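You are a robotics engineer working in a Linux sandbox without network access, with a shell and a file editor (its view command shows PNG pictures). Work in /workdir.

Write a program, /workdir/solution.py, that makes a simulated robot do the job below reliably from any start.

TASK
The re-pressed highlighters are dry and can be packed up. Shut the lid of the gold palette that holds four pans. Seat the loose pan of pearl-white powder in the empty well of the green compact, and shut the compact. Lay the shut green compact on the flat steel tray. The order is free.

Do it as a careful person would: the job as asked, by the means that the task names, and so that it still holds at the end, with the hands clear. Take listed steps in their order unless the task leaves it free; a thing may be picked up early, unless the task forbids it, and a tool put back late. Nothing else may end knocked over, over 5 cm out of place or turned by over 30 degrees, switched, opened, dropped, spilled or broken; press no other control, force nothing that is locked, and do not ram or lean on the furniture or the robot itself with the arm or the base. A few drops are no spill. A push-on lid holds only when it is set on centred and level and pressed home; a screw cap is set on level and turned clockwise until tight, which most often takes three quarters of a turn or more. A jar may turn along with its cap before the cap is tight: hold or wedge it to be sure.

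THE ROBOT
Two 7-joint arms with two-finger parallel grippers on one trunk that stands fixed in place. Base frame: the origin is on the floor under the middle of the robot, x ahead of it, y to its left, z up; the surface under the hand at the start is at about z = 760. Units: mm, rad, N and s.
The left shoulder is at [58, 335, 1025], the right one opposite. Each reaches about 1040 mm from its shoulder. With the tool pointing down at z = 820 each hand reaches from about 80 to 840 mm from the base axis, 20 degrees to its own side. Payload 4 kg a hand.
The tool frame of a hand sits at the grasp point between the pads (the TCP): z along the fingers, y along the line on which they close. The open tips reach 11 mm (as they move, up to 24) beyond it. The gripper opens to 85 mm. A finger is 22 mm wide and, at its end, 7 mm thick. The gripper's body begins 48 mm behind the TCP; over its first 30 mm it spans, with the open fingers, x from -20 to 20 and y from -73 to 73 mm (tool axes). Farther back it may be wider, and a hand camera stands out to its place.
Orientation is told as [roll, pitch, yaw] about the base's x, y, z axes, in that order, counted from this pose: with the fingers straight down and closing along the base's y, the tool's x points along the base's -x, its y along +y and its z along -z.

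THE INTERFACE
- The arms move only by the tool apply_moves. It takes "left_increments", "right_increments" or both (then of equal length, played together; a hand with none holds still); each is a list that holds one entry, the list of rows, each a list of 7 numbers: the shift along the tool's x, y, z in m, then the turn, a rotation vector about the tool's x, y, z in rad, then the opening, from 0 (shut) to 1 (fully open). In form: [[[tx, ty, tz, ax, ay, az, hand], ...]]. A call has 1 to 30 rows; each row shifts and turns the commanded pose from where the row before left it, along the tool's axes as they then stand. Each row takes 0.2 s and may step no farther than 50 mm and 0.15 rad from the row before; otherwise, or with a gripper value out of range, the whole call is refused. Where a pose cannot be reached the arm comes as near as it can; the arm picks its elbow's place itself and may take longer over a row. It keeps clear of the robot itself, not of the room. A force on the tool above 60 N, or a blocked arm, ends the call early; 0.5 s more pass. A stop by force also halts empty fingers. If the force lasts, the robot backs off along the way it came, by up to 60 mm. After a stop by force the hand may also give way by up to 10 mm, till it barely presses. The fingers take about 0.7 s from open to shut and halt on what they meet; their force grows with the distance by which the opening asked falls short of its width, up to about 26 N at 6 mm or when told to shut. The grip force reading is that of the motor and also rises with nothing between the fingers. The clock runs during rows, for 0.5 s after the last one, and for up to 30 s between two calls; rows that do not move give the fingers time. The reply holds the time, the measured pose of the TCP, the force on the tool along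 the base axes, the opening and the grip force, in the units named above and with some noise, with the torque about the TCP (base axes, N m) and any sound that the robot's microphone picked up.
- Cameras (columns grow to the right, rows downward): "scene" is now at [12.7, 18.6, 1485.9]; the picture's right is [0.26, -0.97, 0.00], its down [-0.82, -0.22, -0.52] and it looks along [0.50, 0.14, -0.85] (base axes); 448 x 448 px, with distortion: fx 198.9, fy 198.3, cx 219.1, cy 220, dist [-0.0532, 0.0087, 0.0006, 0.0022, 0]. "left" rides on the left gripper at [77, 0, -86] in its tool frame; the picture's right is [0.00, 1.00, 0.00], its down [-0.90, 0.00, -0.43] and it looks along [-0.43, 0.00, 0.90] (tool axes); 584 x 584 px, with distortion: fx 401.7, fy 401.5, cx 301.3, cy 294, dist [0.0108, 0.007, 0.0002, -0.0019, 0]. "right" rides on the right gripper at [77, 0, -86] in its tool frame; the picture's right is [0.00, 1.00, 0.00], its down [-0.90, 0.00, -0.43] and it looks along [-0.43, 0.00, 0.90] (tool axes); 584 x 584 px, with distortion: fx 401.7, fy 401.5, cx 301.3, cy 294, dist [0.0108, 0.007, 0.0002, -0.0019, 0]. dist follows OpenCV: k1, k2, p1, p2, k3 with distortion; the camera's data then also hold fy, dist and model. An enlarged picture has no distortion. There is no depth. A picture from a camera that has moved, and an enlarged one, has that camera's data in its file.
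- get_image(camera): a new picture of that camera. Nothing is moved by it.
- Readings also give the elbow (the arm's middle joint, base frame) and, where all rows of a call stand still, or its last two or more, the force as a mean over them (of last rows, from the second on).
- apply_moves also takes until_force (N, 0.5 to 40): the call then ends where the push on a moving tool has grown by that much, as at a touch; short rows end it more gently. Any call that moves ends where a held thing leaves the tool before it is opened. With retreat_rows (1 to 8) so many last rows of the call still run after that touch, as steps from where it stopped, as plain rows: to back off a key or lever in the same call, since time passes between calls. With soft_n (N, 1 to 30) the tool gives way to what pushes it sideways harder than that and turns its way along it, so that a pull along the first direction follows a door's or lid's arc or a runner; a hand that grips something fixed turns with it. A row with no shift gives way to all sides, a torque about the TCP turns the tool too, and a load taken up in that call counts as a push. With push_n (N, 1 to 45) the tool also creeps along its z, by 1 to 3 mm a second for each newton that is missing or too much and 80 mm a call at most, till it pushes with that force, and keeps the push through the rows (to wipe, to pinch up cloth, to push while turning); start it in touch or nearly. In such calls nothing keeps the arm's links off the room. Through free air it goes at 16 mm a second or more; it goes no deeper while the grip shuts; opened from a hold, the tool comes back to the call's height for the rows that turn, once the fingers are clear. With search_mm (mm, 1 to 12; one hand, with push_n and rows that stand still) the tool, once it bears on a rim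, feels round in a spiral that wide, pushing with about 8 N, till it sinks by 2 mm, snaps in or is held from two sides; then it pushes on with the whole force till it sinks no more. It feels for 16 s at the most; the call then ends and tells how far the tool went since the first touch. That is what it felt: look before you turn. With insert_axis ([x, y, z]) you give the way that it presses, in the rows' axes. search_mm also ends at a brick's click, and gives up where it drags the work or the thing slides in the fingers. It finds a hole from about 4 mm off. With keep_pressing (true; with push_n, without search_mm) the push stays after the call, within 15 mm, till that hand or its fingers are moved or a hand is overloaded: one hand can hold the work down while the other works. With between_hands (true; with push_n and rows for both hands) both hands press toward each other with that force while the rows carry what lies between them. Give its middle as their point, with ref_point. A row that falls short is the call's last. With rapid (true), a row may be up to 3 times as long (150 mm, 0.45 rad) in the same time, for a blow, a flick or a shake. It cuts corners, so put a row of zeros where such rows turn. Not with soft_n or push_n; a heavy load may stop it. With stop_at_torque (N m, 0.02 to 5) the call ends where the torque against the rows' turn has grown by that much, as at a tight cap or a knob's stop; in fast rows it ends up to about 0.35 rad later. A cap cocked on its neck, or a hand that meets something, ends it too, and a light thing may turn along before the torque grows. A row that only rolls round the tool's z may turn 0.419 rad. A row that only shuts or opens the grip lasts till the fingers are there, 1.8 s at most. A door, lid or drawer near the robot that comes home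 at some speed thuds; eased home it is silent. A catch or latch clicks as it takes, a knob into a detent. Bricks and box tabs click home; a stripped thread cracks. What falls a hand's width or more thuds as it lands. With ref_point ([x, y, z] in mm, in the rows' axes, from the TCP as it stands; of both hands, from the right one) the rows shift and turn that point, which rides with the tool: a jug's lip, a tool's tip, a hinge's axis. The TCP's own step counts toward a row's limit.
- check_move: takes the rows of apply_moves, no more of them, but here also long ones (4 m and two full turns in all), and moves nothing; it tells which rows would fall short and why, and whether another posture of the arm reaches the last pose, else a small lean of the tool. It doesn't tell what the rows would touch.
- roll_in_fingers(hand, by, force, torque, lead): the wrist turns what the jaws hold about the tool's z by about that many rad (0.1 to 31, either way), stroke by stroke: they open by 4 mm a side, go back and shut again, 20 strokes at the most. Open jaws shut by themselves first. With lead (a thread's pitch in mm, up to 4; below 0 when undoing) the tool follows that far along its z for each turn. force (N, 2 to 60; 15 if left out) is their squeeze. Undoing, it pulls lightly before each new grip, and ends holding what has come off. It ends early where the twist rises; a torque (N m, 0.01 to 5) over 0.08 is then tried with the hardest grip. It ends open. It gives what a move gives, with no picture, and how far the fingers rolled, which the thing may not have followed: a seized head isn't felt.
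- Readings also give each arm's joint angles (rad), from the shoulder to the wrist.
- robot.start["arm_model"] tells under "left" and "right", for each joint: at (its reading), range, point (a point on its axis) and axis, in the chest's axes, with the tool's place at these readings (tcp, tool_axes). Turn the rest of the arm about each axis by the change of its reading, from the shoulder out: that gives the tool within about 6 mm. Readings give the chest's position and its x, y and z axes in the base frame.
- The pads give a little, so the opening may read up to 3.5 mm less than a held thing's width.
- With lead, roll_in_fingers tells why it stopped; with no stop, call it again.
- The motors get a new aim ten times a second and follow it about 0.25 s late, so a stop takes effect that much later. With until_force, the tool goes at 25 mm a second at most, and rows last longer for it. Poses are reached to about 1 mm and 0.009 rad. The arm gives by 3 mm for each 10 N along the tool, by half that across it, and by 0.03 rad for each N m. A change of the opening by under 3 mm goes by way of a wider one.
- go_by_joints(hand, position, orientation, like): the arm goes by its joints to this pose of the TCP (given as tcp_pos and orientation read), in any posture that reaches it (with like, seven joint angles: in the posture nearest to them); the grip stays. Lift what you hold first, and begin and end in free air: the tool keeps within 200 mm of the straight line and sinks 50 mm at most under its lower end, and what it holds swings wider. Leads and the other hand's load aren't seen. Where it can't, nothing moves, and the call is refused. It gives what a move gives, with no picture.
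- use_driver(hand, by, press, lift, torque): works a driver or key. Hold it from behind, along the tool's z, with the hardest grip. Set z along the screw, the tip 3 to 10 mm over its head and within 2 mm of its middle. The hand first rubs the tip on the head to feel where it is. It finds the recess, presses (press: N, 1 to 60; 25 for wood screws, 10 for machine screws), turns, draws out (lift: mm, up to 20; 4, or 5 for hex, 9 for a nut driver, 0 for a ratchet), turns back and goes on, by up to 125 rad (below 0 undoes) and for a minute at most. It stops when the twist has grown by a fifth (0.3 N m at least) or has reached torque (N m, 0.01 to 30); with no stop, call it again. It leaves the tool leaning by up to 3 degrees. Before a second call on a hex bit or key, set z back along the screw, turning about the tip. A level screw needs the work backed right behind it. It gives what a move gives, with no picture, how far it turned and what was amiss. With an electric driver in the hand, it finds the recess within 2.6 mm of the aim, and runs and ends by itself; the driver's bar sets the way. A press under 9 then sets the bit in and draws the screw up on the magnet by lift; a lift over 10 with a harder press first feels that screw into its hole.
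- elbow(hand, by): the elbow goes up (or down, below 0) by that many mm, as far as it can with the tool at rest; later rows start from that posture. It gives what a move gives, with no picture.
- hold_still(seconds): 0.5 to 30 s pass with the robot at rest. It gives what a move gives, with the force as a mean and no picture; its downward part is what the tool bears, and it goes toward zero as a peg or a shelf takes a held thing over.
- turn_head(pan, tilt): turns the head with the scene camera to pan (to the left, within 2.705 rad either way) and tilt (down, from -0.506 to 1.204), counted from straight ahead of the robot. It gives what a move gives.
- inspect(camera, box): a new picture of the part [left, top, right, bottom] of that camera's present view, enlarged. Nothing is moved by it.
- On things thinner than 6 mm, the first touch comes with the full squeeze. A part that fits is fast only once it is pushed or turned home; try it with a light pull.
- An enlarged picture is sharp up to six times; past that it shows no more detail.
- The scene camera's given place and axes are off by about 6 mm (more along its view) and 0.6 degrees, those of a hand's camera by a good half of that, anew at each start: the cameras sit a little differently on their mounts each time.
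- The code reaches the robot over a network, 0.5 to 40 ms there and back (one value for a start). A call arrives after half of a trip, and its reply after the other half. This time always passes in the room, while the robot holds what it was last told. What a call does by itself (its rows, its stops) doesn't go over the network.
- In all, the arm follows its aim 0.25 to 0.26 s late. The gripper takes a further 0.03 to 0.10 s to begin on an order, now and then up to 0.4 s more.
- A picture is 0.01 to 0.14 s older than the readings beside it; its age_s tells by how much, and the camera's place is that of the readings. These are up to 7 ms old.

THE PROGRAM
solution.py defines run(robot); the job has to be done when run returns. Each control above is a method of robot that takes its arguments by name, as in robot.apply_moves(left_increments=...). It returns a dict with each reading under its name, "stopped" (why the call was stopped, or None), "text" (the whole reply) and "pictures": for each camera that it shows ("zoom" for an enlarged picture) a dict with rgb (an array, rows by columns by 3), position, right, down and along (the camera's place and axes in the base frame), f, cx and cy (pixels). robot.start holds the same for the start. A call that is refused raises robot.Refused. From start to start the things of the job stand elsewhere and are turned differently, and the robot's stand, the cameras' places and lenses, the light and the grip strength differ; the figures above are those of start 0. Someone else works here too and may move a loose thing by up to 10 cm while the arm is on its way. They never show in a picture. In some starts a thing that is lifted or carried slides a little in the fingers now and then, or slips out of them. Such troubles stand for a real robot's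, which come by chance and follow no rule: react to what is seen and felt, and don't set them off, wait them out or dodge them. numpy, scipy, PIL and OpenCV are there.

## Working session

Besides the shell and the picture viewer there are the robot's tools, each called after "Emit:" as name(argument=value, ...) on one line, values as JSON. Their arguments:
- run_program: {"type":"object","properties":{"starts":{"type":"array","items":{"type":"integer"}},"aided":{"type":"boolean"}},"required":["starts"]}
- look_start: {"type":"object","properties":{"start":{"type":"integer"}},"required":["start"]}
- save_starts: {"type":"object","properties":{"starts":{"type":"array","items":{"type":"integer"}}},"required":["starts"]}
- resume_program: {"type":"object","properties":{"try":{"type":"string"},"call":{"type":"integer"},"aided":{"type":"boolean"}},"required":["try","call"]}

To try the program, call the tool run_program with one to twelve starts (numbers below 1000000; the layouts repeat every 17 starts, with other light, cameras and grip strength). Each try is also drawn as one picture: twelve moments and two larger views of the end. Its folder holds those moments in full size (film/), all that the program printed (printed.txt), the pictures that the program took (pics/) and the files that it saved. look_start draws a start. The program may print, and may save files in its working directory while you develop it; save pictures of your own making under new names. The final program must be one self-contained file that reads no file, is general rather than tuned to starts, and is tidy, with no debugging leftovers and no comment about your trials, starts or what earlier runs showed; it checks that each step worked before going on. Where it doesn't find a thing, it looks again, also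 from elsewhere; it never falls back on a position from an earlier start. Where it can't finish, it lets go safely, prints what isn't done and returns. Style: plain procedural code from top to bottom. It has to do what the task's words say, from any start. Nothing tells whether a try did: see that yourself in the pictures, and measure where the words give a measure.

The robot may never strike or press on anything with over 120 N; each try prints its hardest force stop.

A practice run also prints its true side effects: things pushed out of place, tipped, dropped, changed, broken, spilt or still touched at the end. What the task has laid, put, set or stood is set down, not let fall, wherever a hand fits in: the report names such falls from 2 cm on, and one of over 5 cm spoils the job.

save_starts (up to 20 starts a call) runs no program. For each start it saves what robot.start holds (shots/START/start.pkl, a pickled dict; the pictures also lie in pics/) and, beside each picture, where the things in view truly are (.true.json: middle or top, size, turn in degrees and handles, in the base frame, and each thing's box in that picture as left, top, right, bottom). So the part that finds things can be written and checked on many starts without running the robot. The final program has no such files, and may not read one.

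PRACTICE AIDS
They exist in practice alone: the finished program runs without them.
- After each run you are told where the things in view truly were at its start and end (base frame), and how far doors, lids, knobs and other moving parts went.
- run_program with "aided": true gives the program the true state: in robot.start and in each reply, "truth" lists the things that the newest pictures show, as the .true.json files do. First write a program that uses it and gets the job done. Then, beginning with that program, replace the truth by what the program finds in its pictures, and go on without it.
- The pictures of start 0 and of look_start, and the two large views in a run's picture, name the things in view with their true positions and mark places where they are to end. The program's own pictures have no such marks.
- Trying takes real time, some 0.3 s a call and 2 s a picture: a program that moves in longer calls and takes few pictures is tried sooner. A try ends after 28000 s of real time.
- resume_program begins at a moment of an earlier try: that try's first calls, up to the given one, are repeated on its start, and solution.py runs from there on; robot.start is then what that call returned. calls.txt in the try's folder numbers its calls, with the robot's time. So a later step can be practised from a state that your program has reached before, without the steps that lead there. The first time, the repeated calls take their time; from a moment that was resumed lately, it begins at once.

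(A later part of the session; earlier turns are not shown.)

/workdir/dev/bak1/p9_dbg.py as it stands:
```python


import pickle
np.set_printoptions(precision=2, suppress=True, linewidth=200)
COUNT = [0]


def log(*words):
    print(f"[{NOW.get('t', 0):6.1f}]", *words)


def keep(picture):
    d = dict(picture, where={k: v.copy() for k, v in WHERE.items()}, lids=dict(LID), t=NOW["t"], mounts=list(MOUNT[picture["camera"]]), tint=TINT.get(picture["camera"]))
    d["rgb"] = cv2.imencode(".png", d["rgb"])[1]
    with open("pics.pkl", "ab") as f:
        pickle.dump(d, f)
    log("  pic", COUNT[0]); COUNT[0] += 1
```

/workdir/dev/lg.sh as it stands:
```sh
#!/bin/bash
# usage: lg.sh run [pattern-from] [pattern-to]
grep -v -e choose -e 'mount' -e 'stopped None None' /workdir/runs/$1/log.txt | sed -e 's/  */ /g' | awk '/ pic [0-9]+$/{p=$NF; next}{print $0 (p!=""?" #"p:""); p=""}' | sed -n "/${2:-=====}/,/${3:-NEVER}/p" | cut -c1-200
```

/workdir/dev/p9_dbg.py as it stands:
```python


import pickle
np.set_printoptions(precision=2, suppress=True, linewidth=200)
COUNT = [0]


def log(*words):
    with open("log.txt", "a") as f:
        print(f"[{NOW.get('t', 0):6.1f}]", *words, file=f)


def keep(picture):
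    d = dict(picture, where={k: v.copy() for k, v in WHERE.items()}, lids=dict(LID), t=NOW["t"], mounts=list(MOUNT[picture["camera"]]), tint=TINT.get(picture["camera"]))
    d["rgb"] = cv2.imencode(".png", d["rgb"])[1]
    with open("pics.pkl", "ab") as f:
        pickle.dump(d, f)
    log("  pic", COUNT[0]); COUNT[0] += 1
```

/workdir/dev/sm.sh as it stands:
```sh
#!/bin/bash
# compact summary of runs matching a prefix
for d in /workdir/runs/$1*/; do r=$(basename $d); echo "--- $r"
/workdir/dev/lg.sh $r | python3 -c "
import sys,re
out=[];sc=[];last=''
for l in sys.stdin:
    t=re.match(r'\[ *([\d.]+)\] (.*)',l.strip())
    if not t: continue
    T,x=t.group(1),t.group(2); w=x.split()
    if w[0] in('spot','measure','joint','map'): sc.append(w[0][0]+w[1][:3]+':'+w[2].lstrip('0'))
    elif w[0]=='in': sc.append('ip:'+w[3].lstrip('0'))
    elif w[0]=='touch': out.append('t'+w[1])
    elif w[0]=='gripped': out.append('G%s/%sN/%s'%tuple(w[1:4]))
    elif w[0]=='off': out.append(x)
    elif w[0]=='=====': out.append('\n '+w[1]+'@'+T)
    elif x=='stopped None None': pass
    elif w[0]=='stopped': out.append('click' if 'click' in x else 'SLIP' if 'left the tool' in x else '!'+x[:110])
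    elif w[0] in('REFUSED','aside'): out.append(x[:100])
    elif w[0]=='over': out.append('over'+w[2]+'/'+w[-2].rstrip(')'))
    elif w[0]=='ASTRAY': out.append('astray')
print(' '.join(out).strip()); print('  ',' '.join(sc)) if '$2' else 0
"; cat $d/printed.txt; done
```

Emit:
run_program(starts=[31,32,33,34,35,36,37,43])

```text
start 31: the program ran to its end; ended at 600 s after 261 calls; force stops 0; side effects: none; picture: runs/015_start31/film.png
truly, at the start (base frame, mm): palette lid middle [790.0, 13.0, 804.0], turned to 105.0 degrees (shut 0.0, open 180.0); pearl highlighter pan middle [416.0, -357.0, 762.0], turned 26.0 degrees; well of the compact top [635.0, -191.0, 763.0], turned 163.0 degrees; compact lid middle [624.0, -228.0, 792.0], turned to 110.1 degrees (shut 0.0, open 110.0); powder compact middle [635.0, -191.0, 764.0], turned 163.0 degrees; drying tray top [514.0, 186.0, 761.0], turned -159.0 degrees; drying tray middle [514.0, 186.0, 764.0], turned -159.0 degrees; pan tamper middle [800.0, -345.0, 789.0], turned -75.0 degrees; sponge middle [690.0, -600.0, 776.0]; paper towel middle [773.0, -205.0, 761.0], its own corners [[752.0, -127.0, 764.0], [697.0, -233.0, 760.0], [795.0, -283.0, 760.0], [849.0, -177.0, 761.0]], 100% lying open; porcelain mixing dish middle [845.0, -500.0, 775.0], turned -90.0 degrees; peach highlighter pan middle [742.0, 54.0, 771.0], turned -87.0 degrees; copper highlighter pan middle [773.0, 56.0, 771.0], turned -87.0 degrees; lipstick cap middle [785.0, 185.0, 775.0], turned 86.0 degrees
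truly, at the end (base frame, mm): palette lid middle [788.0, 57.0, 776.0], turned to -0.0 degrees (shut 0.0, open 180.0); pearl highlighter pan middle [511.0, 187.0, 766.0], turned 21.0 degrees; well of the compact top [511.0, 186.0, 764.0], turned -159.0 degrees; compact lid middle [511.0, 186.0, 772.0], turned to 0.0 degrees (shut 0.0, open 110.0); powder compact middle [511.0, 186.0, 765.0], turned -159.0 degrees; drying tray top [514.0, 186.0, 761.0], turned -159.0 degrees; sticky note middle [500.0, 600.0, 760.0], its own corners [[462.0, 635.0, 760.0], [465.0, 562.0, 760.0], [538.0, 564.0, 760.0], [535.0, 638.0, 760.0]], 100% lying open; sticky note middle [500.0, 700.0, 760.0], its own corners [[461.0, 734.0, 760.0], [466.0, 661.0, 760.0], [539.0, 666.0, 760.0], [534.0, 739.0, 760.0]], 100% lying open; sponge middle [690.0, -600.0, 776.0]
truly, parts that move: palette lid turns from 0 (shut) to 180 (open) degrees: 105 at the start, -0 to 105 on the way, -0 at the end; compact lid turns from 0 (shut) to 110 (open) degrees: 110.1 at the start, -0 to 110.2 on the way, 0 at the end; compact lid turns from 0 (shut) to 110 (open) degrees: 110.1 at the start, 110.1 to 110.2 on the way, 110.2 at the end; compact lid turns from 0 (shut) to 110 (open) degrees: -0 at the start, -0 to -0 on the way, -0 at the end; dial turns from 0 (shut) to 355 (open) degrees: 0 at the start, 0 to 0 on the way, 0 at the end; compact lid turns from 0 (shut) to 110 (open) degrees: 110.5 at the start, 110.5 to 110.5 on the way, 110.5 at the end; compact lid turns from 0 (shut) to 110 (open) degrees: 61.1 at the start, 61.1 to 61.1 on the way, 61.1 at the end; compact lid turns from 0 (shut) to 110 (open) degrees: 0.1 at the start, -0 to 0.1 on the way, -0 at the end

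start 32: the program ran to its end; ended at 448 s after 188 calls; force stops 0; side effects: none; picture: runs/015_start32/film.png
truly, at the start (base frame, mm): palette lid middle [740.0, 63.0, 804.0], turned to 105.0 degrees (shut 0.0, open 180.0); pearl highlighter pan middle [464.0, -137.0, 762.0], turned -51.0 degrees; well of the compact top [450.0, -5.0, 763.0], turned -173.0 degrees; compact lid middle [454.0, -43.0, 792.0], turned to 110.1 degrees (shut 0.0, open 110.0); powder compact middle [450.0, -5.0, 764.0], turned -173.0 degrees; drying tray top [457.0, 298.0, 761.0], turned 142.0 degrees; drying tray middle [457.0, 298.0, 764.0], turned 142.0 degrees; paper towel middle [723.0, -155.0, 761.0], its own corners [[702.0, -77.0, 764.0], [647.0, -183.0, 760.0], [745.0, -233.0, 760.0], [799.0, -127.0, 761.0]], 100% lying open; pan tamper middle [750.0, -295.0, 789.0], turned -75.0 degrees; lipstick cap middle [735.0, 235.0, 775.0], turned 86.0 degrees; silicone applicator brush middle [742.0, 269.0, 769.0], turned 0.0 degrees; peach highlighter pan middle [692.0, 104.0, 771.0], turned -87.0 degrees; makeup spatula middle [736.0, 285.0, 767.0], turned -1.0 degrees; copper highlighter pan middle [723.0, 106.0, 771.0], turned -87.0 degrees; lipstick middle [769.0, 232.0, 775.0], turned 86.0 degrees; ribbed hand towel middle [748.0, 150.0, 763.0], its own corners [[605.0, 323.0, 763.0], [615.0, -26.0, 763.0], [874.0, -38.0, 763.0], [870.0, 333.0, 763.0]], 100% lying open
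truly, at the end (base frame, mm): palette lid middle [738.0, 107.0, 776.0], turned to -0.0 degrees (shut 0.0, open 180.0); pearl highlighter pan middle [457.0, 296.0, 766.0], turned -38.0 degrees; well of the compact top [458.0, 296.0, 764.0], turned 142.0 degrees; compact lid middle [459.0, 296.0, 772.0], turned to 0.0 degrees (shut 0.0, open 110.0); powder compact middle [458.0, 296.0, 765.0], turned 142.0 degrees; drying tray top [457.0, 298.0, 761.0], turned 142.0 degrees; sticky note middle [450.0, 650.0, 760.0], its own corners [[412.0, 685.0, 760.0], [415.0, 612.0, 760.0], [488.0, 615.0, 760.0], [485.0, 688.0, 760.0]], 100% lying open; sticky note middle [450.0, 750.0, 760.0], its own corners [[411.0, 784.0, 760.0], [416.0, 711.0, 760.0], [489.0, 716.0, 760.0], [484.0, 789.0, 760.0]], 100% lying open; sponge middle [640.0, -550.0, 776.0]; drying tray middle [457.0, 298.0, 764.0], turned 142.0 degrees
truly, parts that move: palette lid turns from 0 (shut) to 180 (open) degrees: 105 at the start, -0 to 105 on the way, -0 at the end; compact lid turns from 0 (shut) to 110 (open) degrees: 110.1 at the start, -0 to 110.3 on the way, 0 at the end; compact lid turns from 0 (shut) to 110 (open) degrees: 110.1 at the start, 110.1 to 110.1 on the way, 110.1 at the end; compact lid turns from 0 (shut) to 110 (open) degrees: -0 at the start, -0 to -0 on the way, -0 at the end

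start 33: the program ran to its end; ended at 526 s after 235 calls; force stops 0; side effects: none; picture: runs/015_start33/film.png
truly, at the start (base frame, mm): palette lid middle [740.0, 63.0, 804.0], turned to 105.0 degrees (shut 0.0, open 180.0); pearl highlighter pan middle [597.0, -323.0, 762.0], turned 11.0 degrees; well of the compact top [493.0, -279.0, 763.0], turned 40.0 degrees; compact lid middle [468.0, -249.0, 792.0], turned to 110.1 degrees (shut 0.0, open 110.0); powder compact middle [493.0, -279.0, 764.0], turned 40.0 degrees; drying tray top [470.0, 455.0, 761.0], turned -122.0 degrees; sticky note middle [450.0, 650.0, 760.0], its own corners [[412.0, 685.0, 760.0], [415.0, 612.0, 760.0], [488.0, 615.0, 760.0], [485.0, 688.0, 760.0]], 100% lying open; drying tray middle [470.0, 455.0, 764.0], turned -122.0 degrees; sticky note middle [450.0, 750.0, 760.0], its own corners [[411.0, 784.0, 760.0], [416.0, 711.0, 760.0], [489.0, 716.0, 760.0], [484.0, 789.0, 760.0]], 100% lying open; digital scale tare button middle [629.0, 760.0, 779.0], slid to -0.0 (shut 0.0, open 2.0); pan tamper middle [750.0, -295.0, 789.0], turned -75.0 degrees; paper towel middle [723.0, -155.0, 761.0], its own corners [[702.0, -77.0, 764.0], [647.0, -183.0, 760.0], [745.0, -233.0, 760.0], [799.0, -127.0, 761.0]], 100% lying open; face cloth middle [760.0, 485.0, 773.0], its own corners [[623.0, 625.0, 768.0], [627.0, 361.0, 767.0], [893.0, 363.0, 775.0], [890.0, 609.0, 775.0]], 100% lying open; sponge middle [640.0, -550.0, 776.0]; face cloth middle [767.0, 474.0, 763.0], its own corners [[626.0, 604.0, 763.0], [640.0, 342.0, 763.0], [911.0, 358.0, 763.0], [898.0, 604.0, 763.0]], 100% lying open; digital scale middle [715.0, 815.0, 769.0], turned -90.0 degrees
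truly, at the end (base frame, mm): palette lid middle [738.0, 107.0, 776.0], turned to -0.0 degrees (shut 0.0, open 180.0); well of the compact top [472.0, 455.0, 764.0], turned 58.0 degrees; compact lid middle [472.0, 455.0, 772.0], turned to 0.1 degrees (shut 0.0, open 110.0); powder compact middle [472.0, 455.0, 765.0], turned 58.0 degrees; drying tray top [470.0, 455.0, 761.0], turned -122.0 degrees; sticky note middle [450.0, 650.0, 760.0], its own corners [[412.0, 685.0, 760.0], [415.0, 612.0, 760.0], [488.0, 615.0, 760.0], [485.0, 688.0, 760.0]], 100% lying open; sticky note middle [450.0, 750.0, 760.0], its own corners [[411.0, 784.0, 760.0], [416.0, 711.0, 760.0], [489.0, 716.0, 760.0], [484.0, 789.0, 760.0]], 100% lying open; drying tray middle [470.0, 455.0, 764.0], turned -122.0 degrees; sponge middle [640.0, -550.0, 776.0]
truly, parts that move: palette lid turns from 0 (shut) to 180 (open) degrees: 105 at the start, -0 to 105 on the way, -0 at the end; compact lid turns from 0 (shut) to 110 (open) degrees: 110.1 at the start, -0 to 110.2 on the way, 0.1 at the end; digital scale tare button slides from 0 (shut) to 2 (open) mm: -0 at the start, -0 to -0 on the way, -0 at the end; compact lid turns from 0 (shut) to 110 (open) degrees: 110.1 at the start, 110.1 to 110.2 on the way, 110.2 at the end; compact lid turns from 0 (shut) to 110 (open) degrees: -0 at the start, -0 to -0 on the way, -0 at the end; dial turns from 0 (shut) to 355 (open) degrees: 0 at the start, 0 to 0 on the way, 0 at the end; compact lid turns from 0 (shut) to 110 (open) degrees: 110.2 at the start, 110.2 to 110.2 on the way, 110.2 at the end; compact lid turns from 0 (shut) to 110 (open) degrees: 110.3 at the start, 59.2 to 110.3 on the way, 59.2 at the end

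start 34: the program ran to its end; ended at 520 s after 231 calls; force stops 0; side effects: none; picture: runs/015_start34/film.png
truly, at the start (base frame, mm): palette lid middle [790.0, -37.0, 804.0], turned to 105.0 degrees (shut 0.0, open 180.0); pearl highlighter pan middle [607.0, -25.0, 762.0], turned 172.0 degrees; well of the compact top [530.0, 0.0, 763.0], turned -120.0 degrees; compact lid middle [563.0, -19.0, 792.0], turned to 110.1 degrees (shut 0.0, open 110.0); powder compact middle [530.0, 0.0, 764.0], turned -120.0 degrees; drying tray top [469.0, 268.0, 761.0], turned -121.0 degrees; drying tray middle [469.0, 268.0, 764.0], turned -121.0 degrees; paper towel middle [773.0, -255.0, 761.0], its own corners [[752.0, -177.0, 764.0], [697.0, -283.0, 760.0], [795.0, -333.0, 760.0], [849.0, -227.0, 761.0]], 100% lying open; peach highlighter pan middle [742.0, 4.0, 771.0], turned -87.0 degrees; lipstick cap middle [785.0, 135.0, 775.0], turned 86.0 degrees; silicone applicator brush middle [792.0, 169.0, 769.0], turned 0.0 degrees; makeup spatula middle [785.0, 185.0, 767.0], turned -1.0 degrees; copper highlighter pan middle [773.0, 6.0, 771.0], turned -87.0 degrees; lipstick middle [819.0, 132.0, 775.0], turned 86.0 degrees; highlighter palette middle [788.0, 7.0, 770.0], turned -87.0 degrees; ribbed hand towel middle [798.0, 50.0, 763.0], its own corners [[655.0, 223.0, 763.0], [665.0, -126.0, 763.0], [924.0, -138.0, 763.0], [920.0, 233.0, 763.0]], 100% lying open
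truly, at the end (base frame, mm): palette lid middle [788.0, 7.0, 776.0], turned to -0.0 degrees (shut 0.0, open 180.0); pearl highlighter pan middle [466.0, 269.0, 766.0], turned -121.0 degrees; well of the compact top [467.0, 269.0, 764.0], turned -122.0 degrees; compact lid middle [467.0, 270.0, 772.0], turned to 0.0 degrees (shut 0.0, open 110.0); powder compact middle [467.0, 269.0, 765.0], turned -122.0 degrees; drying tray top [469.0, 268.0, 761.0], turned -121.0 degrees; sticky note middle [500.0, 650.0, 760.0], its own corners [[461.0, 684.0, 760.0], [466.0, 611.0, 760.0], [539.0, 616.0, 760.0], [534.0, 689.0, 760.0]], 100% lying open; sticky note middle [500.0, 550.0, 760.0], its own corners [[462.0, 585.0, 760.0], [465.0, 512.0, 760.0], [538.0, 514.0, 760.0], [535.0, 588.0, 760.0]], 100% lying open; sponge middle [690.0, -650.0, 776.0]; drying tray middle [469.0, 268.0, 764.0], turned -121.0 degrees
truly, parts that move: palette lid turns from 0 (shut) to 180 (open) degrees: 105 at the start, -0 to 105 on the way, -0 at the end; compact lid turns from 0 (shut) to 110 (open) degrees: 110.1 at the start, -0 to 110.5 on the way, 0 at the end; digital scale tare button slides from 0 (shut) to 2 (open) mm: -0 at the start, -0 to -0 on the way, -0 at the end

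start 35: the program ran to its end; ended at 463 s after 190 calls; force stops 0; side effects: none; picture: runs/015_start35/film.png
truly, at the start (base frame, mm): palette lid middle [840.0, -37.0, 804.0], turned to 105.0 degrees (shut 0.0, open 180.0); pearl highlighter pan middle [671.0, -434.0, 762.0], turned 145.0 degrees; well of the compact top [545.0, -271.0, 763.0], turned -168.0 degrees; compact lid middle [553.0, -309.0, 792.0], turned to 110.1 degrees (shut 0.0, open 110.0); powder compact middle [545.0, -271.0, 764.0], turned -168.0 degrees; drying tray top [560.0, 6.0, 761.0], turned 89.0 degrees; drying tray middle [560.0, 6.0, 764.0], turned 89.0 degrees; sponge middle [740.0, -650.0, 776.0]; peach highlighter pan middle [792.0, 4.0, 771.0], turned -87.0 degrees; pan tamper middle [850.0, -395.0, 789.0], turned -75.0 degrees; paper towel middle [823.0, -255.0, 761.0], its own corners [[802.0, -177.0, 764.0], [747.0, -283.0, 760.0], [845.0, -333.0, 760.0], [899.0, -227.0, 761.0]], 100% lying open; copper highlighter pan middle [823.0, 6.0, 771.0], turned -87.0 degrees; lipstick cap middle [835.0, 135.0, 775.0], turned 86.0 degrees
truly, at the end (base frame, mm): palette lid middle [837.0, 7.0, 776.0], turned to -0.0 degrees (shut 0.0, open 180.0); pearl highlighter pan middle [557.0, 8.0, 766.0], turned -91.0 degrees; well of the compact top [557.0, 7.0, 764.0], turned -90.0 degrees; compact lid middle [557.0, 7.0, 772.0], turned to 0.0 degrees (shut 0.0, open 110.0); powder compact middle [557.0, 7.0, 765.0], turned -90.0 degrees; drying tray top [560.0, 6.0, 761.0], turned 89.0 degrees; sticky note middle [550.0, 650.0, 760.0], its own corners [[511.0, 684.0, 760.0], [516.0, 611.0, 760.0], [589.0, 615.0, 760.0], [584.0, 689.0, 760.0]], 100%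 lying open; sticky note middle [550.0, 550.0, 760.0], its own corners [[512.0, 585.0, 760.0], [515.0, 512.0, 760.0], [588.0, 514.0, 760.0], [585.0, 588.0, 760.0]], 100% lying open
truly, parts that move: palette lid turns from 0 (shut) to 180 (open) degrees: 105 at the start, -0 to 105 on the way, -0 at the end; compact lid turns from 0 (shut) to 110 (open) degrees: 110.1 at the start, -0 to 110.2 on the way, 0 at the end; compact lid turns from 0 (shut) to 110 (open) degrees: 110.1 at the start, 110.1 to 110.3 on the way, 110.3 at the end; compact lid turns from 0 (shut) to 110 (open) degrees: -0 at the start, -0 to -0 on the way, -0 at the end; dial turns from 0 (shut) to 355 (open) degrees: 0 at the start, 0 to 0 on the way, 0 at the end; compact lid turns from 0 (shut) to 110 (open) degrees: 110.2 at the start, 110.2 to 110.2 on the way, 110.2 at the end; compact lid turns from 0 (shut) to 110 (open) degrees: 58.5 at the start, 58.5 to 58.5 on the way, 58.5 at the end; compact lid turns from 0 (shut) to 110 (open) degrees: -0 at the start, -0 to -0 on the way, -0 at the end

start 36: the program ran to its end; ended at 468 s after 203 calls; force stops 0; side effects: none; picture: runs/015_start36/film.png
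truly, at the start (base frame, mm): palette lid middle [790.0, 13.0, 804.0], turned to 105.0 degrees (shut 0.0, open 180.0); pearl highlighter pan middle [506.0, -409.0, 762.0], turned -21.0 degrees; well of the compact top [568.0, -203.0, 763.0], turned 175.0 degrees; compact lid middle [565.0, -242.0, 792.0], turned to 110.1 degrees (shut 0.0, open 110.0); powder compact middle [568.0, -203.0, 764.0], turned 175.0 degrees; drying tray top [470.0, 193.0, 761.0], turned 126.0 degrees; drying tray middle [470.0, 193.0, 764.0], turned 126.0 degrees; pan tamper middle [800.0, -345.0, 789.0], turned -75.0 degrees; peach highlighter pan middle [742.0, 54.0, 771.0], turned -87.0 degrees; paper towel middle [773.0, -205.0, 761.0], its own corners [[752.0, -127.0, 764.0], [697.0, -233.0, 760.0], [795.0, -283.0, 760.0], [849.0, -177.0, 761.0]], 100% lying open; copper highlighter pan middle [773.0, 56.0, 771.0], turned -87.0 degrees; lipstick cap middle [785.0, 185.0, 775.0], turned 86.0 degrees; highlighter palette middle [788.0, 57.0, 770.0], turned -87.0 degrees; ribbed hand towel middle [798.0, 100.0, 763.0], its own corners [[655.0, 273.0, 763.0], [665.0, -76.0, 763.0], [924.0, -88.0, 763.0], [920.0, 283.0, 763.0]], 100% lying open; silicone applicator brush middle [792.0, 219.0, 769.0], turned 0.0 degrees; bronze highlighter pan middle [803.0, 58.0, 771.0], turned -87.0 degrees
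truly, at the end (base frame, mm): palette lid middle [788.0, 57.0, 776.0], turned to -0.0 degrees (shut 0.0, open 180.0); pearl highlighter pan middle [471.0, 196.0, 766.0], turned 128.0 degrees; well of the compact top [471.0, 195.0, 764.0], turned 128.0 degrees; compact lid middle [472.0, 195.0, 772.0], turned to -0.0 degrees (shut 0.0, open 110.0); powder compact middle [471.0, 195.0, 765.0], turned 128.0 degrees; drying tray top [470.0, 193.0, 761.0], turned 126.0 degrees; sticky note middle [500.0, 600.0, 760.0], its own corners [[462.0, 635.0, 760.0], [465.0, 562.0, 760.0], [538.0, 564.0, 760.0], [535.0, 638.0, 760.0]], 100% lying open; sticky note middle [500.0, 700.0, 760.0], its own corners [[461.0, 734.0, 760.0], [466.0, 661.0, 760.0], [539.0, 666.0, 760.0], [534.0, 739.0, 760.0]], 100% lying open; sponge middle [690.0, -600.0, 776.0]
truly, parts that move: palette lid turns from 0 (shut) to 180 (open) degrees: 105 at the start, -0 to 105 on the way, -0 at the end; compact lid turns from 0 (shut) to 110 (open) degrees: 110.1 at the start, -0 to 110.2 on the way, -0 at the end; compact lid turns from 0 (shut) to 110 (open) degrees: 110.1 at the start, 110.1 to 110.1 on the way, 110.1 at the end; compact lid turns from 0 (shut) to 110 (open) degrees: -0 at the start, -0 to -0 on the way, -0 at the end; digital scale tare button slides from 0 (shut) to 2 (open) mm: -0 at the start, -0 to -0 on the way, -0 at the end; dial turns from 0 (shut) to 355 (open) degrees: 0 at the start, 0 to 0 on the way, 0 at the end; compact lid turns from 0 (shut) to 110 (open) degrees: 110.1 at the start, 110.1 to 110.2 on the way, 110.2 at the end; compact lid turns from 0 (shut) to 110 (open) degrees: 110.3 at the start, 110.3 to 110.3 on the way, 110.3 at the end

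start 37: the program ran to its end; ended at 594 s after 266 calls; force stops 0; side effects: none; picture: runs/015_start37/film.png
truly, at the start (base frame, mm): palette lid middle [740.0, 63.0, 804.0], turned to 105.0 degrees (shut 0.0, open 180.0); pearl highlighter pan middle [518.0, -341.0, 762.0], turned -11.0 degrees; well of the compact top [518.0, -226.0, 763.0], turned -141.0 degrees; compact lid middle [542.0, -256.0, 792.0], turned to 110.1 degrees (shut 0.0, open 110.0); powder compact middle [518.0, -226.0, 764.0], turned -141.0 degrees; drying tray top [416.0, 341.0, 761.0], turned -65.0 degrees; sponge middle [640.0, -550.0, 776.0]; pan tamper middle [750.0, -295.0, 789.0], turned -75.0 degrees; sticky note middle [450.0, 650.0, 760.0], its own corners [[412.0, 685.0, 760.0], [415.0, 612.0, 760.0], [488.0, 615.0, 760.0], [485.0, 688.0, 760.0]], 100% lying open; sticky note middle [450.0, 750.0, 760.0], its own corners [[411.0, 784.0, 760.0], [416.0, 711.0, 760.0], [489.0, 716.0, 760.0], [484.0, 789.0, 760.0]], 100% lying open; porcelain mixing dish middle [795.0, -450.0, 775.0], turned -90.0 degrees; paper towel middle [723.0, -155.0, 761.0], its own corners [[702.0, -77.0, 764.0], [647.0, -183.0, 760.0], [745.0, -233.0, 760.0], [799.0, -127.0, 761.0]], 100% lying open; digital scale tare button middle [629.0, 760.0, 779.0], slid to -0.0 (shut 0.0, open 2.0); dial middle [800.0, -580.0, 808.0], turned to 0.0 degrees (shut 0.0, open 355.0); kitchen timer middle [800.0, -580.0, 777.0], turned -110.0 degrees; drying tray middle [416.0, 341.0, 764.0], turned -65.0 degrees
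truly, at the end (base frame, mm): palette lid middle [738.0, 107.0, 776.0], turned to -0.0 degrees (shut 0.0, open 180.0); well of the compact top [418.0, 341.0, 764.0], turned 115.0 degrees; compact lid middle [418.0, 341.0, 772.0], turned to -0.0 degrees (shut 0.0, open 110.0); powder compact middle [418.0, 341.0, 765.0], turned 115.0 degrees; drying tray top [416.0, 341.0, 761.0], turned -65.0 degrees; sticky note middle [450.0, 650.0, 760.0], its own corners [[412.0, 685.0, 760.0], [415.0, 612.0, 760.0], [488.0, 615.0, 760.0], [485.0, 688.0, 760.0]], 100% lying open; sticky note middle [450.0, 750.0, 760.0], its own corners [[411.0, 784.0, 760.0], [416.0, 711.0, 760.0], [489.0, 716.0, 760.0], [484.0, 789.0, 760.0]], 100% lying open; drying tray middle [416.0, 341.0, 764.0], turned -65.0 degrees; sponge middle [640.0, -550.0, 776.0]
truly, parts that move: palette lid turns from 0 (shut) to 180 (open) degrees: 105 at the start, -0 to 105 on the way, -0 at the end; compact lid turns from 0 (shut) to 110 (open) degrees: 110.1 at the start, -0 to 110.1 on the way, -0 at the end; digital scale tare button slides from 0 (shut) to 2 (open) mm: -0 at the start, -0 to -0 on the way, -0 at the end; dial turns from 0 (shut) to 355 (open) degrees: 0 at the start, 0 to 0 on the way, 0 at the end; compact lid turns from 0 (shut) to 110 (open) degrees: 110.1 at the start, 110.1 to 110.2 on the way, 110.2 at the end; compact lid turns from 0 (shut) to 110 (open) degrees: -0 at the start, -0 to -0 on the way, -0 at the end; compact lid turns from 0 (shut) to 110 (open) degrees: 110.3 at the start, 59.7 to 110.3 on the way, 59.7 at the end; compact lid turns from 0 (shut) to 110 (open) degrees: 59.7 at the start, 59.7 to 59.7 on the way, 59.7 at the end

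start 43: the program ran to its end; ended at 650 s after 299 calls; force stops 0; side effects: none; picture: runs/015_start43/film.png
truly, at the start (base frame, mm): palette lid middle [840.0, -37.0, 804.0], turned to 105.0 degrees (shut 0.0, open 180.0); pearl highlighter pan middle [584.0, -286.0, 762.0], turned -72.0 degrees; well of the compact top [670.0, -126.0, 763.0], turned 96.0 degrees; compact lid middle [632.0, -130.0, 792.0], turned to 110.1 degrees (shut 0.0, open 110.0); powder compact middle [670.0, -126.0, 764.0], turned 96.0 degrees; drying tray top [488.0, 255.0, 761.0], turned -77.0 degrees; drying tray middle [488.0, 255.0, 764.0], turned -77.0 degrees; paper towel middle [823.0, -255.0, 761.0], its own corners [[802.0, -177.0, 764.0], [747.0, -283.0, 760.0], [845.0, -333.0, 760.0], [899.0, -226.0, 761.0]], 100% lying open; lipstick cap middle [835.0, 135.0, 775.0], turned 86.0 degrees; silicone applicator brush middle [842.0, 169.0, 769.0], turned 0.0 degrees; makeup spatula middle [835.0, 185.0, 767.0], turned -1.0 degrees; pan tamper middle [850.0, -395.0, 789.0], turned -75.0 degrees; peach highlighter pan middle [792.0, 5.0, 771.0], turned -87.0 degrees; sticky note middle [550.0, 550.0, 760.0], its own corners [[512.0, 585.0, 760.0], [515.0, 512.0, 760.0], [588.0, 515.0, 760.0], [585.0, 588.0, 760.0]], 100% lying open; lipstick middle [869.0, 133.0, 775.0], turned 86.0 degrees
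truly, at the end (base frame, mm): palette lid middle [838.0, 7.0, 776.0], turned to -0.0 degrees (shut 0.0, open 180.0); pearl highlighter pan middle [488.0, 255.0, 766.0], turned -77.0 degrees; well of the compact top [488.0, 255.0, 764.0], turned 103.0 degrees; compact lid middle [488.0, 255.0, 772.0], turned to 0.0 degrees (shut 0.0, open 110.0); powder compact middle [488.0, 255.0, 765.0], turned 103.0 degrees; drying tray top [488.0, 255.0, 761.0], turned -77.0 degrees; sticky note middle [550.0, 550.0, 760.0], its own corners [[512.0, 585.0, 760.0], [515.0, 512.0, 760.0], [588.0, 515.0, 760.0], [585.0, 588.0, 760.0]], 100% lying open; sticky note middle [550.0, 650.0, 760.0], its own corners [[511.0, 684.0, 760.0], [516.0, 611.0, 760.0], [589.0, 616.0, 760.0], [584.0, 689.0, 760.0]], 100% lying open; drying tray middle [488.0, 255.0, 764.0], turned -77.0 degrees
truly, parts that move: palette lid turns from 0 (shut) to 180 (open) degrees: 105 at the start, -0 to 105 on the way, -0 at the end; compact lid turns from 0 (shut) to 110 (open) degrees: 110.1 at the start, -0 to 110.5 on the way, 0 at the end; compact lid turns from 0 (shut) to 110 (open) degrees: 110.1 at the start, 110.1 to 110.1 on the way, 110.1 at the end; compact lid turns from 0 (shut) to 110 (open) degrees: -0 at the start, -0 to -0 on the way, -0 at the end; compact lid turns from 0 (shut) to 110 (open) degrees: -0 at the start, -0 to -0 on the way, -0 at the end
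```

```bash
cd /workdir/dev; ./sm.sh 015
```

```text
--- 015_start31
shut_palette@16.8 click t778.48 
 seat_pan@87.6 t759.86 G49.1/20.4N/760.71 t767.91 off [-0.49 0.53 -2.31] (0, 0) t767.91 
 shut_compact@271.9 click t773.1 
 lay_on_tray@391.2 t759.58 G72.3/20.9N/760.4 SLIP astray t759.82 G72.2/20.0N/761.07 over0.36/4.0 t762.07
--- 015_start32
shut_palette@17.5 click t777.81 
 seat_pan@89.8 t760.24 G49.2/16.6N/761.03 t768.03 off [-0.12 -0.34 -2.21] (0, 0) t768.03 
 shut_compact@210.2 click t773.2 
 lay_on_tray@331.9 t759.48 G71.9/16.9N/760.68 over0.4/5.0 t762.28
--- 015_start33
shut_palette@16.5 click t777.77 
 seat_pan@88.4 t759.82 G49.2/25.2N/761.23 t768.23 off [ 0.1 -0.23 -2.48] (0, 0) t768.06 
 shut_compact@212.0 click t773.2 
 lay_on_tray@327.3 aside [ 500. -160. 760.] t759.54 G72.8/25.1N/761.16 t765.48 t759.78 G71.9/25.0N/761.08 over0.41/4.0 t762.48
--- 015_start34
shut_palette@16.9 click t777.79 
 seat_pan@87.5 aside [ 480. -140. 760.] t759.48 G71.9/21.9N/760.58 t760.78 t759.79 G48.6/21.6N/760.73 t768.03 off [-0.39 -0.01 -1.87] (0, 0) t767.89 
 shut_compact@289.0 click t773.1 
 lay_on_tray@407.7 t759.64 G71.9/21.6N/761.08 over0.41/0.7 t762.48
--- 015_start35
shut_palette@17.1 click t777.87 
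 seat_pan@95.2 t759.96 G49.0/26.4N/760.99 t768.08 off [-0.23 -0.29 -2.71] (0, 0) t767.74 
 shut_compact@218.8 click t773.01 
 lay_on_tray@340.9 t759.68 G72.3/26.5N/761.1 over0.38/1.4 t762.3
--- 015_start36
shut_palette@17.3 click t778.37 
 seat_pan@89.3 t759.91 G48.6/12.4N/761.23 t768.03 off [-0.35 -1. -2.74] (0, 0) t767.89 
 shut_compact@237.5 click t773.32 
 lay_on_tray@357.5 t759.48 G72.3/12.9N/760.4 over0.4/3.5 t761.4
--- 015_start37
shut_palette@17.0 click t778.38 
 seat_pan@88.3 t759.91 G49.2/13.5N/761.43 SLIP t759.81 G48.9/14.2N/760.98 t768.08 off [-0.28 0.38 -2.59] (0, 0) t767.89 
 shut_compact@282.1 click t773.21 
 lay_on_tray@398.0 aside [ 520. -100. 760.] t759.68 G72.2/14.6N/761.07 t761.47 t759.65 G71.6/16.8N/760.69 over0.41/2.1 t761.99
--- 015_start43
shut_palette@17.6 click t777.89 
 seat_pan@94.7 t759.79 G48.8/23.9N/760.86 SLIP t760.16 G48.8/23.6N/761.06 t768.06 off [ 0.84 -0.05 -2.2 ] (0, 0) t767.66 
 shut_compact@273.5 aside [ 560. -120. 760.] t759.54 G71.8/24.6N/760.75 t760.75 t767.75 click t773.29 
 lay_on_tray@529.8 t759.92 G72.1/24.4N/761.94 over0.38/5.0 t762.94
```

```bash
cd /workdir/dev && cat build.sh && wc -l p*.py && ls /workdir
```

```text
#!/bin/bash
cd /workdir/dev
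if [ "$1" = final ]; then
  cat p0_head.py p1_vis.py p2_edge.py p3_move.py p4_job.py | grep -v '#D$' > ../solution.py
else
  cat p0_head.py p1_vis.py p2_edge.py p3_move.py p4_job.py p9_dbg.py > ../solution.py
fi
python3 -m py_compile ../solution.py && wc -l ../solution.py
  104 p0_head.py
  179 p1_vis.py
   87 p2_edge.py
  332 p3_move.py
  415 p4_job.py
   18 p9_dbg.py
 1135 total
__pycache__
dev
pics
runs
shots
solution.py
start0
```

```bash
cd /workdir/dev && cat p0_head.py p1_vis.py
```

```text
"""Packs up the highlighters: shuts the gold palette, seats the pearl pan in the green
compact, shuts the compact and lays it on the steel tray.

Lengths are in mm, angles in rad, places in the base frame. A thing's place is an array
(x, y, z of its foot, yaw). In its own frame y runs along its long side and x points at
its hinge, so a hand with the same yaw closes along the long side and has its camera in
front of the lid.
"""
import cv2
import numpy as np
from scipy.optimize import least_squares
from scipy.spatial.transform import Rotation

TABLE = 760.0
CLEAR = 925.0    # at this height the hands swing over everything on the table
CARRY = {"pan": 17.0, "compact": 28.0}    # how far above the table the fingertips carry things
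OPEN = 85.3
UP = np.array([0.0, 0.0, 1.0])
SIDE = {"left": 1, "right": -1}

# Mixes of red, green and blue; PEARL tells the powder from the pan's rose-gold rim.
GREY, DARK, PEARL = (0.3, 0.4, 0.3), (-0.3, -0.4, -0.3), (-1.1, 0.0, 1.5)

# size: the body's x, y, z. foot: how far above the table it stands.
# hinge: its x and z. lid: its length and thickness. open: its angle when wide open.
THINGS = {
    "pan": {"size": (28, 49, 4), "foot": 0},
    "tray": {"size": (110, 170, 8), "foot": 0},
    "compact": {"size": (50, 72, 8), "foot": 0, "hinge": (26.5, 8), "lid": (51.5, 5.2), "open": 1.92},
    "palette": {"size": (66, 127, 8), "foot": 5, "hinge": (33, 8), "lid": (66, 5.5), "open": 1.83},
}
POWDER = (27.0, 48.0, 4.0)    # the powder's face in the pan: x, y and height
WELL = (30.6, 51.6, 8.0)      # the well's mouth in the compact: x, y and height
DECK = TABLE + WELL[2]        # the level of the compact's face round the well

ARM = {}      # each arm's geometry
NOW = {}      # the newest readings
AIM = {}      # each hand's commanded position and axes
GRIP = {}     # each hand's commanded opening
TINT = {}     # the colour of the bare table in each camera
MOUNT = {}    # estimates of each hand camera's shift and turn on its mount
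WHERE = {}    # where each thing was last seen
LID = {}      # each lid's angle when it was last seen
MAP = {}      # the head camera's plan of the table


# ---------------------------------------------------------------- geometry

def turn(vector):
    return cv2.Rodrigues(np.asarray(vector, float))[0]


def rotation_vector(matrix):
    return Rotation.from_matrix(matrix).as_rotvec()


def wrap(angle):
    return (angle + np.pi) % (2 * np.pi) - np.pi


def heading(yaw):
    return np.array([np.cos(yaw), np.sin(yaw), 0.0])


def downward(yaw, lean=0.0, toward=0.0):
    """Tool axes with the fingers down, their tips swung by lean in the direction toward."""
    return turn(heading(toward - np.pi / 2) * lean) @ turn(UP * yaw) @ np.diag([-1.0, 1.0, -1.0])


def to_world(place, points):
    return np.asarray(points, float) @ turn(UP * place[3]).T + place[:3]


def to_local(place, points):
    return (np.asarray(points, float) - place[:3]) @ turn(UP * place[3])


def distance(a, b):
    return float(np.hypot(a[0] - b[0], a[1] - b[1]))


def corners(xs, ys, zs):
    return np.array([[x, y, z] for x in xs for y in ys for z in zs], float)


def box(name, margin=0.0):
    """The corners of a thing's body in its own frame, with a margin all round."""
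    depth, width, height = THINGS[name]["size"]
    return corners((-depth / 2 - margin, depth / 2 + margin), (-width / 2 - margin, width / 2 + margin),
                   (-margin, height + margin))


def on_lid(name, angle, points):
    """Points given as (from the hinge, along it, out of the inner face) in the thing's frame."""
    x, z = THINGS[name]["hinge"]
    c, s = np.cos(angle), np.sin(angle)
    return np.asarray(points, float) @ np.array([[-c, 0, s], [0, 1, 0], [s, 0, c]]) + [x, 0, z]


def tip_reach(gap):
    """How far the fingertips stand out beyond the TCP at this opening."""
    return np.sqrt(57.15 ** 2 - (gap / 2 - 6.4) ** 2) - 33.0


# ---------------------------------------------------------------- finding things in pictures

def project(picture, points):
    q = (np.asarray(points, float) - picture["position"]) @ picture["axes"]
    depth = np.maximum(q[..., 2], 1.0)
    x, y = q[..., 0] / depth, q[..., 1] / depth
    k1, k2, p1, p2, k3 = picture.get("dist", np.zeros(5))
    r = np.minimum(x * x + y * y, 4.0)
    bend = 1 + r * (k1 + r * (k2 + r * k3))
    u = x * bend + 2 * p1 * x * y + p2 * (r + 2 * x * x)
    v = y * bend + p1 * (r + 2 * y * y) + 2 * p2 * x * y
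    return np.stack([picture["f"] * u + picture["cx"],
                     picture.get("fy", picture["f"]) * v + picture["cy"]], -1)


def remounted(picture, mount):
    """The picture with its camera shifted and turned, in its own axes, by mount."""
    return dict(picture, position=picture["position"] + picture["axes"] @ mount[:3],
                axes=picture["axes"] @ turn(mount[3:]))


def sample(image, uv):
    uv = np.clip(uv, -1e4, 1e4).astype(np.float32)
    return cv2.remap(image, uv[..., 0], uv[..., 1], cv2.INTER_LINEAR, borderMode=cv2.BORDER_REPLICATE)


def visible(picture, points):
    """Which points lie in the picture, hidden neither by the fingers nor by what they hold."""
    uv = project(picture, points)
    seen = (uv > 1).all(-1) & (uv < np.array(picture["rgb"].shape[1::-1]) - 2).all(-1)
    if "tool" in picture:
        position, axes = picture["tool"]
        eye = (picture["position"] - position) @ axes
        ray = (points - picture["position"]) @ axes
        tips = eye + ray * ((tip_reach(picture["gap"]) - eye[2]) / np.maximum(ray[..., 2:], 1.0))
        x, y = tips[..., 0], abs(tips[..., 1])
        y_at_pads = y * np.minimum(1.0, (eye[0] + 11) / np.maximum(eye[0] - x, 1.0))
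        seen &= (x > 12.5) | ((y_at_pads < picture["gap"] / 2 - 0.5) & (x > -65))
    if "held" in picture:
        cover = np.zeros(picture["rgb"].shape[:2], np.uint8)
        cv2.fillConvexPoly(cover, cv2.convexHull(project(picture, picture["held"]).astype(np.int32)), 1)
        seen &= sample(cover, uv.reshape(len(uv), -1, 2)).reshape(seen.shape) == 0
    return seen


def unmasked(picture):
    return {key: value for key, value in picture.items() if key not in ("tool", "held")}


def shades(rgb, tint):
    """Brightness, green over red and blue over green, as logarithms; the table's colour is zero."""
    light = np.log(rgb.astype(np.float32) + 6)
    return (light.mean(-1), light[..., 1] - light[..., 0] - np.float32(tint[0]),
            light[..., 2] - light[..., 1] - np.float32(tint[1]))


def plan_view(pictures, middle, half, scale, z=TABLE + 4):
    """Pictures from one camera place, laid flat on the level z: rows run along x, columns along y."""
    origin = np.asarray(middle[:2], float) - half
    counts = (2 * np.broadcast_to(half, 2) / scale).astype(int)
    x, y = np.meshgrid(origin[0] + scale * np.arange(counts[0]),
                       origin[1] + scale * np.arange(counts[1]), indexing="ij")
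    points = np.stack([x, y, np.full_like(x, z)], -1)
    rgb, seen = np.zeros(points.shape, np.uint8), np.zeros(x.shape, bool)
    for picture in pictures:
        shown = visible(picture, points)
        rgb[shown] = sample(cv2.GaussianBlur(picture["rgb"], (0, 0), 0.7), project(picture, points))[shown]
        seen |= shown
    bright, cool, blue = shades(rgb, TINT.get(pictures[0]["camera"], (0, 0)))
    bare = seen & (abs(cool) < 0.07) & (abs(blue) < 0.06)
    if seen.any():
        bright -= np.median(bright[bare if bare.sum() > 0.05 * seen.sum() else seen])
    return {"origin": origin, "scale": scale, "z": z, "eye": pictures[0]["position"],
            "seen": seen, "bare": bare, "bright": bright, "cool": cool, "blue": blue}


def learn_tint(pictures):
    """Takes the table's colour from the strip of it that lies in front of the robot."""
    TINT.pop(pictures[0]["camera"], None)
    view = plan_view(pictures, (530, 0), np.array([100, 600]), 3)
    warm = view["seen"] & (view["cool"] < -0.08)
    if warm.sum() > 300:
        TINT[pictures[0]["camera"]] = (np.median(view["cool"][warm]), np.median(view["blue"][warm]))


def ramp(values, zero, one):
    return np.clip((values - zero) / (one - zero), 0, 1)


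def likeness(view, name):
    """How much each spot of a plan view has the thing's colour: 1 yes, -1 no, 0 unseen."""
    bright, cool, blue = view["bright"], view["cool"], view["blue"]
    if name == "compact":
        like = ramp(cool - 0.1 * np.maximum(bright, 0), 0.21, 0.31) * ramp(blue, -0.15, -0.05)
    elif name == "pan":
        like = ramp(cool, 0.03, 0.09) * ramp(cool, 0.34, 0.27) * ramp(bright, -0.05, 0.15) * ramp(blue, -0.02, 0.02)
    elif name == "tray":
        like = ramp(cool, 0.06, 0.12) * ramp(blue, 0.02, 0.07) * ramp(blue, 0.45, 0.3) * ramp(bright, -0.7, -0.3)
        like *= 1 - 0.6 * ramp(cool - blue, 0.12, 0.17) * ramp(bright, 0.55, 0.4)
    else:
        like = ramp(blue, 0.0, -0.07) * ramp(cool, 0.33, 0.23)
    return ((2 * like - 1) * view["seen"]).astype(np.float32)


def stencil(view, name, place, lid, half):
    """The thing's silhouette on the plan as weights: inside +, a band round it -, mirror and well 0."""
    thing, eye, scale = THINGS[name], view["eye"], view["scale"]
    width = thing["size"][1]

    def filled(points):
        p = to_world(place, points)
        flat = eye[:2] + (p[:, :2] - eye[:2]) * (eye[2] - view["z"]) / (eye[2] - p[:, 2:])
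        cells = ((flat - place[:2]) / scale + half)[:, ::-1]
        mask = np.zeros((2 * half + 1, 2 * half + 1), np.uint8)
        return cv2.fillConvexPoly(mask, cv2.convexHull((cells * 16).astype(np.int32)), 1, shift=4)

    whole, blank = filled(box(name)), 0
    if "lid" in thing:
        length, thick = thing["lid"]
        whole |= filled(on_lid(name, lid, corners((1, length), (-width / 2, width / 2), (0, thick))))
        foot, outward = to_world(place, on_lid(name, lid, [[0, 0, 0], [0, 0, 1]]))
        if (eye - foot) @ (outward - foot) < 0:
            blank = filled(on_lid(name, lid, corners((4, length - 4), (3 - width / 2, width / 2 - 3), (0,))))
        if name == "compact" and lid > 0:
            blank = blank | filled(corners((-WELL[0] / 2, WELL[0] / 2), (-WELL[1] / 2, WELL[1] / 2), WELL[2:]))
    disc = cv2.getStructuringElement(cv2.MORPH_ELLIPSE, (2 * int(round(6 / scale)) + 1,) * 2)
    inside = whole & (1 - blank)
    border = inside & (1 - cv2.erode(whole, disc))
    band = cv2.dilate(whole, disc) - whole
    return sum(share * part.astype(np.float32) / max(int(part.sum()), 1)
               for share, part in ((0.25, inside), (0.25, border), (-0.5, band)))


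def best_match(views, likes, name, place, yaws, lids, reach):
    """The best (score, place, lid angle) within reach of a place, among these yaws and lid angles."""
    scale, origin = views[0]["scale"], views[0]["origin"]
    half = int((np.hypot(*THINGS[name]["size"][:2]) / 2 + (85 if "lid" in THINGS[name] else 15)) / scale)
    slack = int(np.ceil(reach / scale))
    cell = np.round((place[:2] - origin) / scale)
    shift = np.float32([[1, 0, half + slack - cell[1]], [0, 1, half + slack - cell[0]]])
    patches = [cv2.warpAffine(like, shift, (2 * (half + slack) + 1,) * 2, flags=cv2.INTER_NEAREST) for like in likes]
    best = (-1.0, place, lids[0])
    for lid in lids:
        for yaw in yaws:
            scores = [cv2.matchTemplate(patch, stencil(view, name, np.r_[place[:3], yaw], lid, half), cv2.TM_CCORR)
                      for view, patch in zip(views, patches)]
            _, score, _, (column, row) = cv2.minMaxLoc(np.mean(scores, axis=0))
            if score > best[0]:
                xy = origin + (cell + (row - slack, column - slack)) * scale
                best = (score, np.r_[xy, place[2], wrap(yaw)], lid)
    return best


def detect(views, name, lids=None):
    """Searches plan views of one patch of table for a thing and gives the best (score, place, lid angle)."""
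    thing, scale = THINGS[name], views[0]["scale"]
    lids = lids or ((thing["open"], 1.1, 0.0) if "lid" in thing else (0.0,))
    likes = [likeness(view, name) for view in views]
    size = np.sqrt(thing["size"][0] * thing["size"][1])
    mass = np.maximum(likes, 0).mean(0)
    peaks = cv2.blur(mass, (int(0.8 * size / scale),) * 2) - 0.8 * cv2.blur(mass, (int(2.2 * size / scale),) * 2)
    rough = []
    for _ in range(8 if name == "pan" else 3):
        _, strength, _, (column, row) = cv2.minMaxLoc(peaks)
        if strength < 0.1:
            break
        cv2.circle(peaks, (column, row), int(size / scale), 0, -1)
        seed = np.r_[views[0]["origin"] + np.array([row, column]) * scale, TABLE + thing["foot"], 0]
        for lid in lids:
            for yaws in np.linspace(0, 2 * np.pi, 32, endpoint=False).reshape(4, 8)[:4 if lid else 2]:
                rough.append(best_match(views, likes, name, seed, yaws, (lid,), 0.8 * size))
    best, steps = (-1.0, None, 0.0), np.arange(-2, 3)
    for score, place, lid in sorted(rough, key=lambda match: -match[0])[:5]:
        for step in (0.07, 0.03, 0.012):
            score, place, lid = best_match(views, likes, name, place, place[3] + step * steps, (lid,), 10)
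            if lid:
                score, place, lid = best_match(views, likes, name, place, place[3:], lid + 2 * step * steps, 10)
        best = max(best, (score, place, lid), key=lambda match: match[0])
    return best
```

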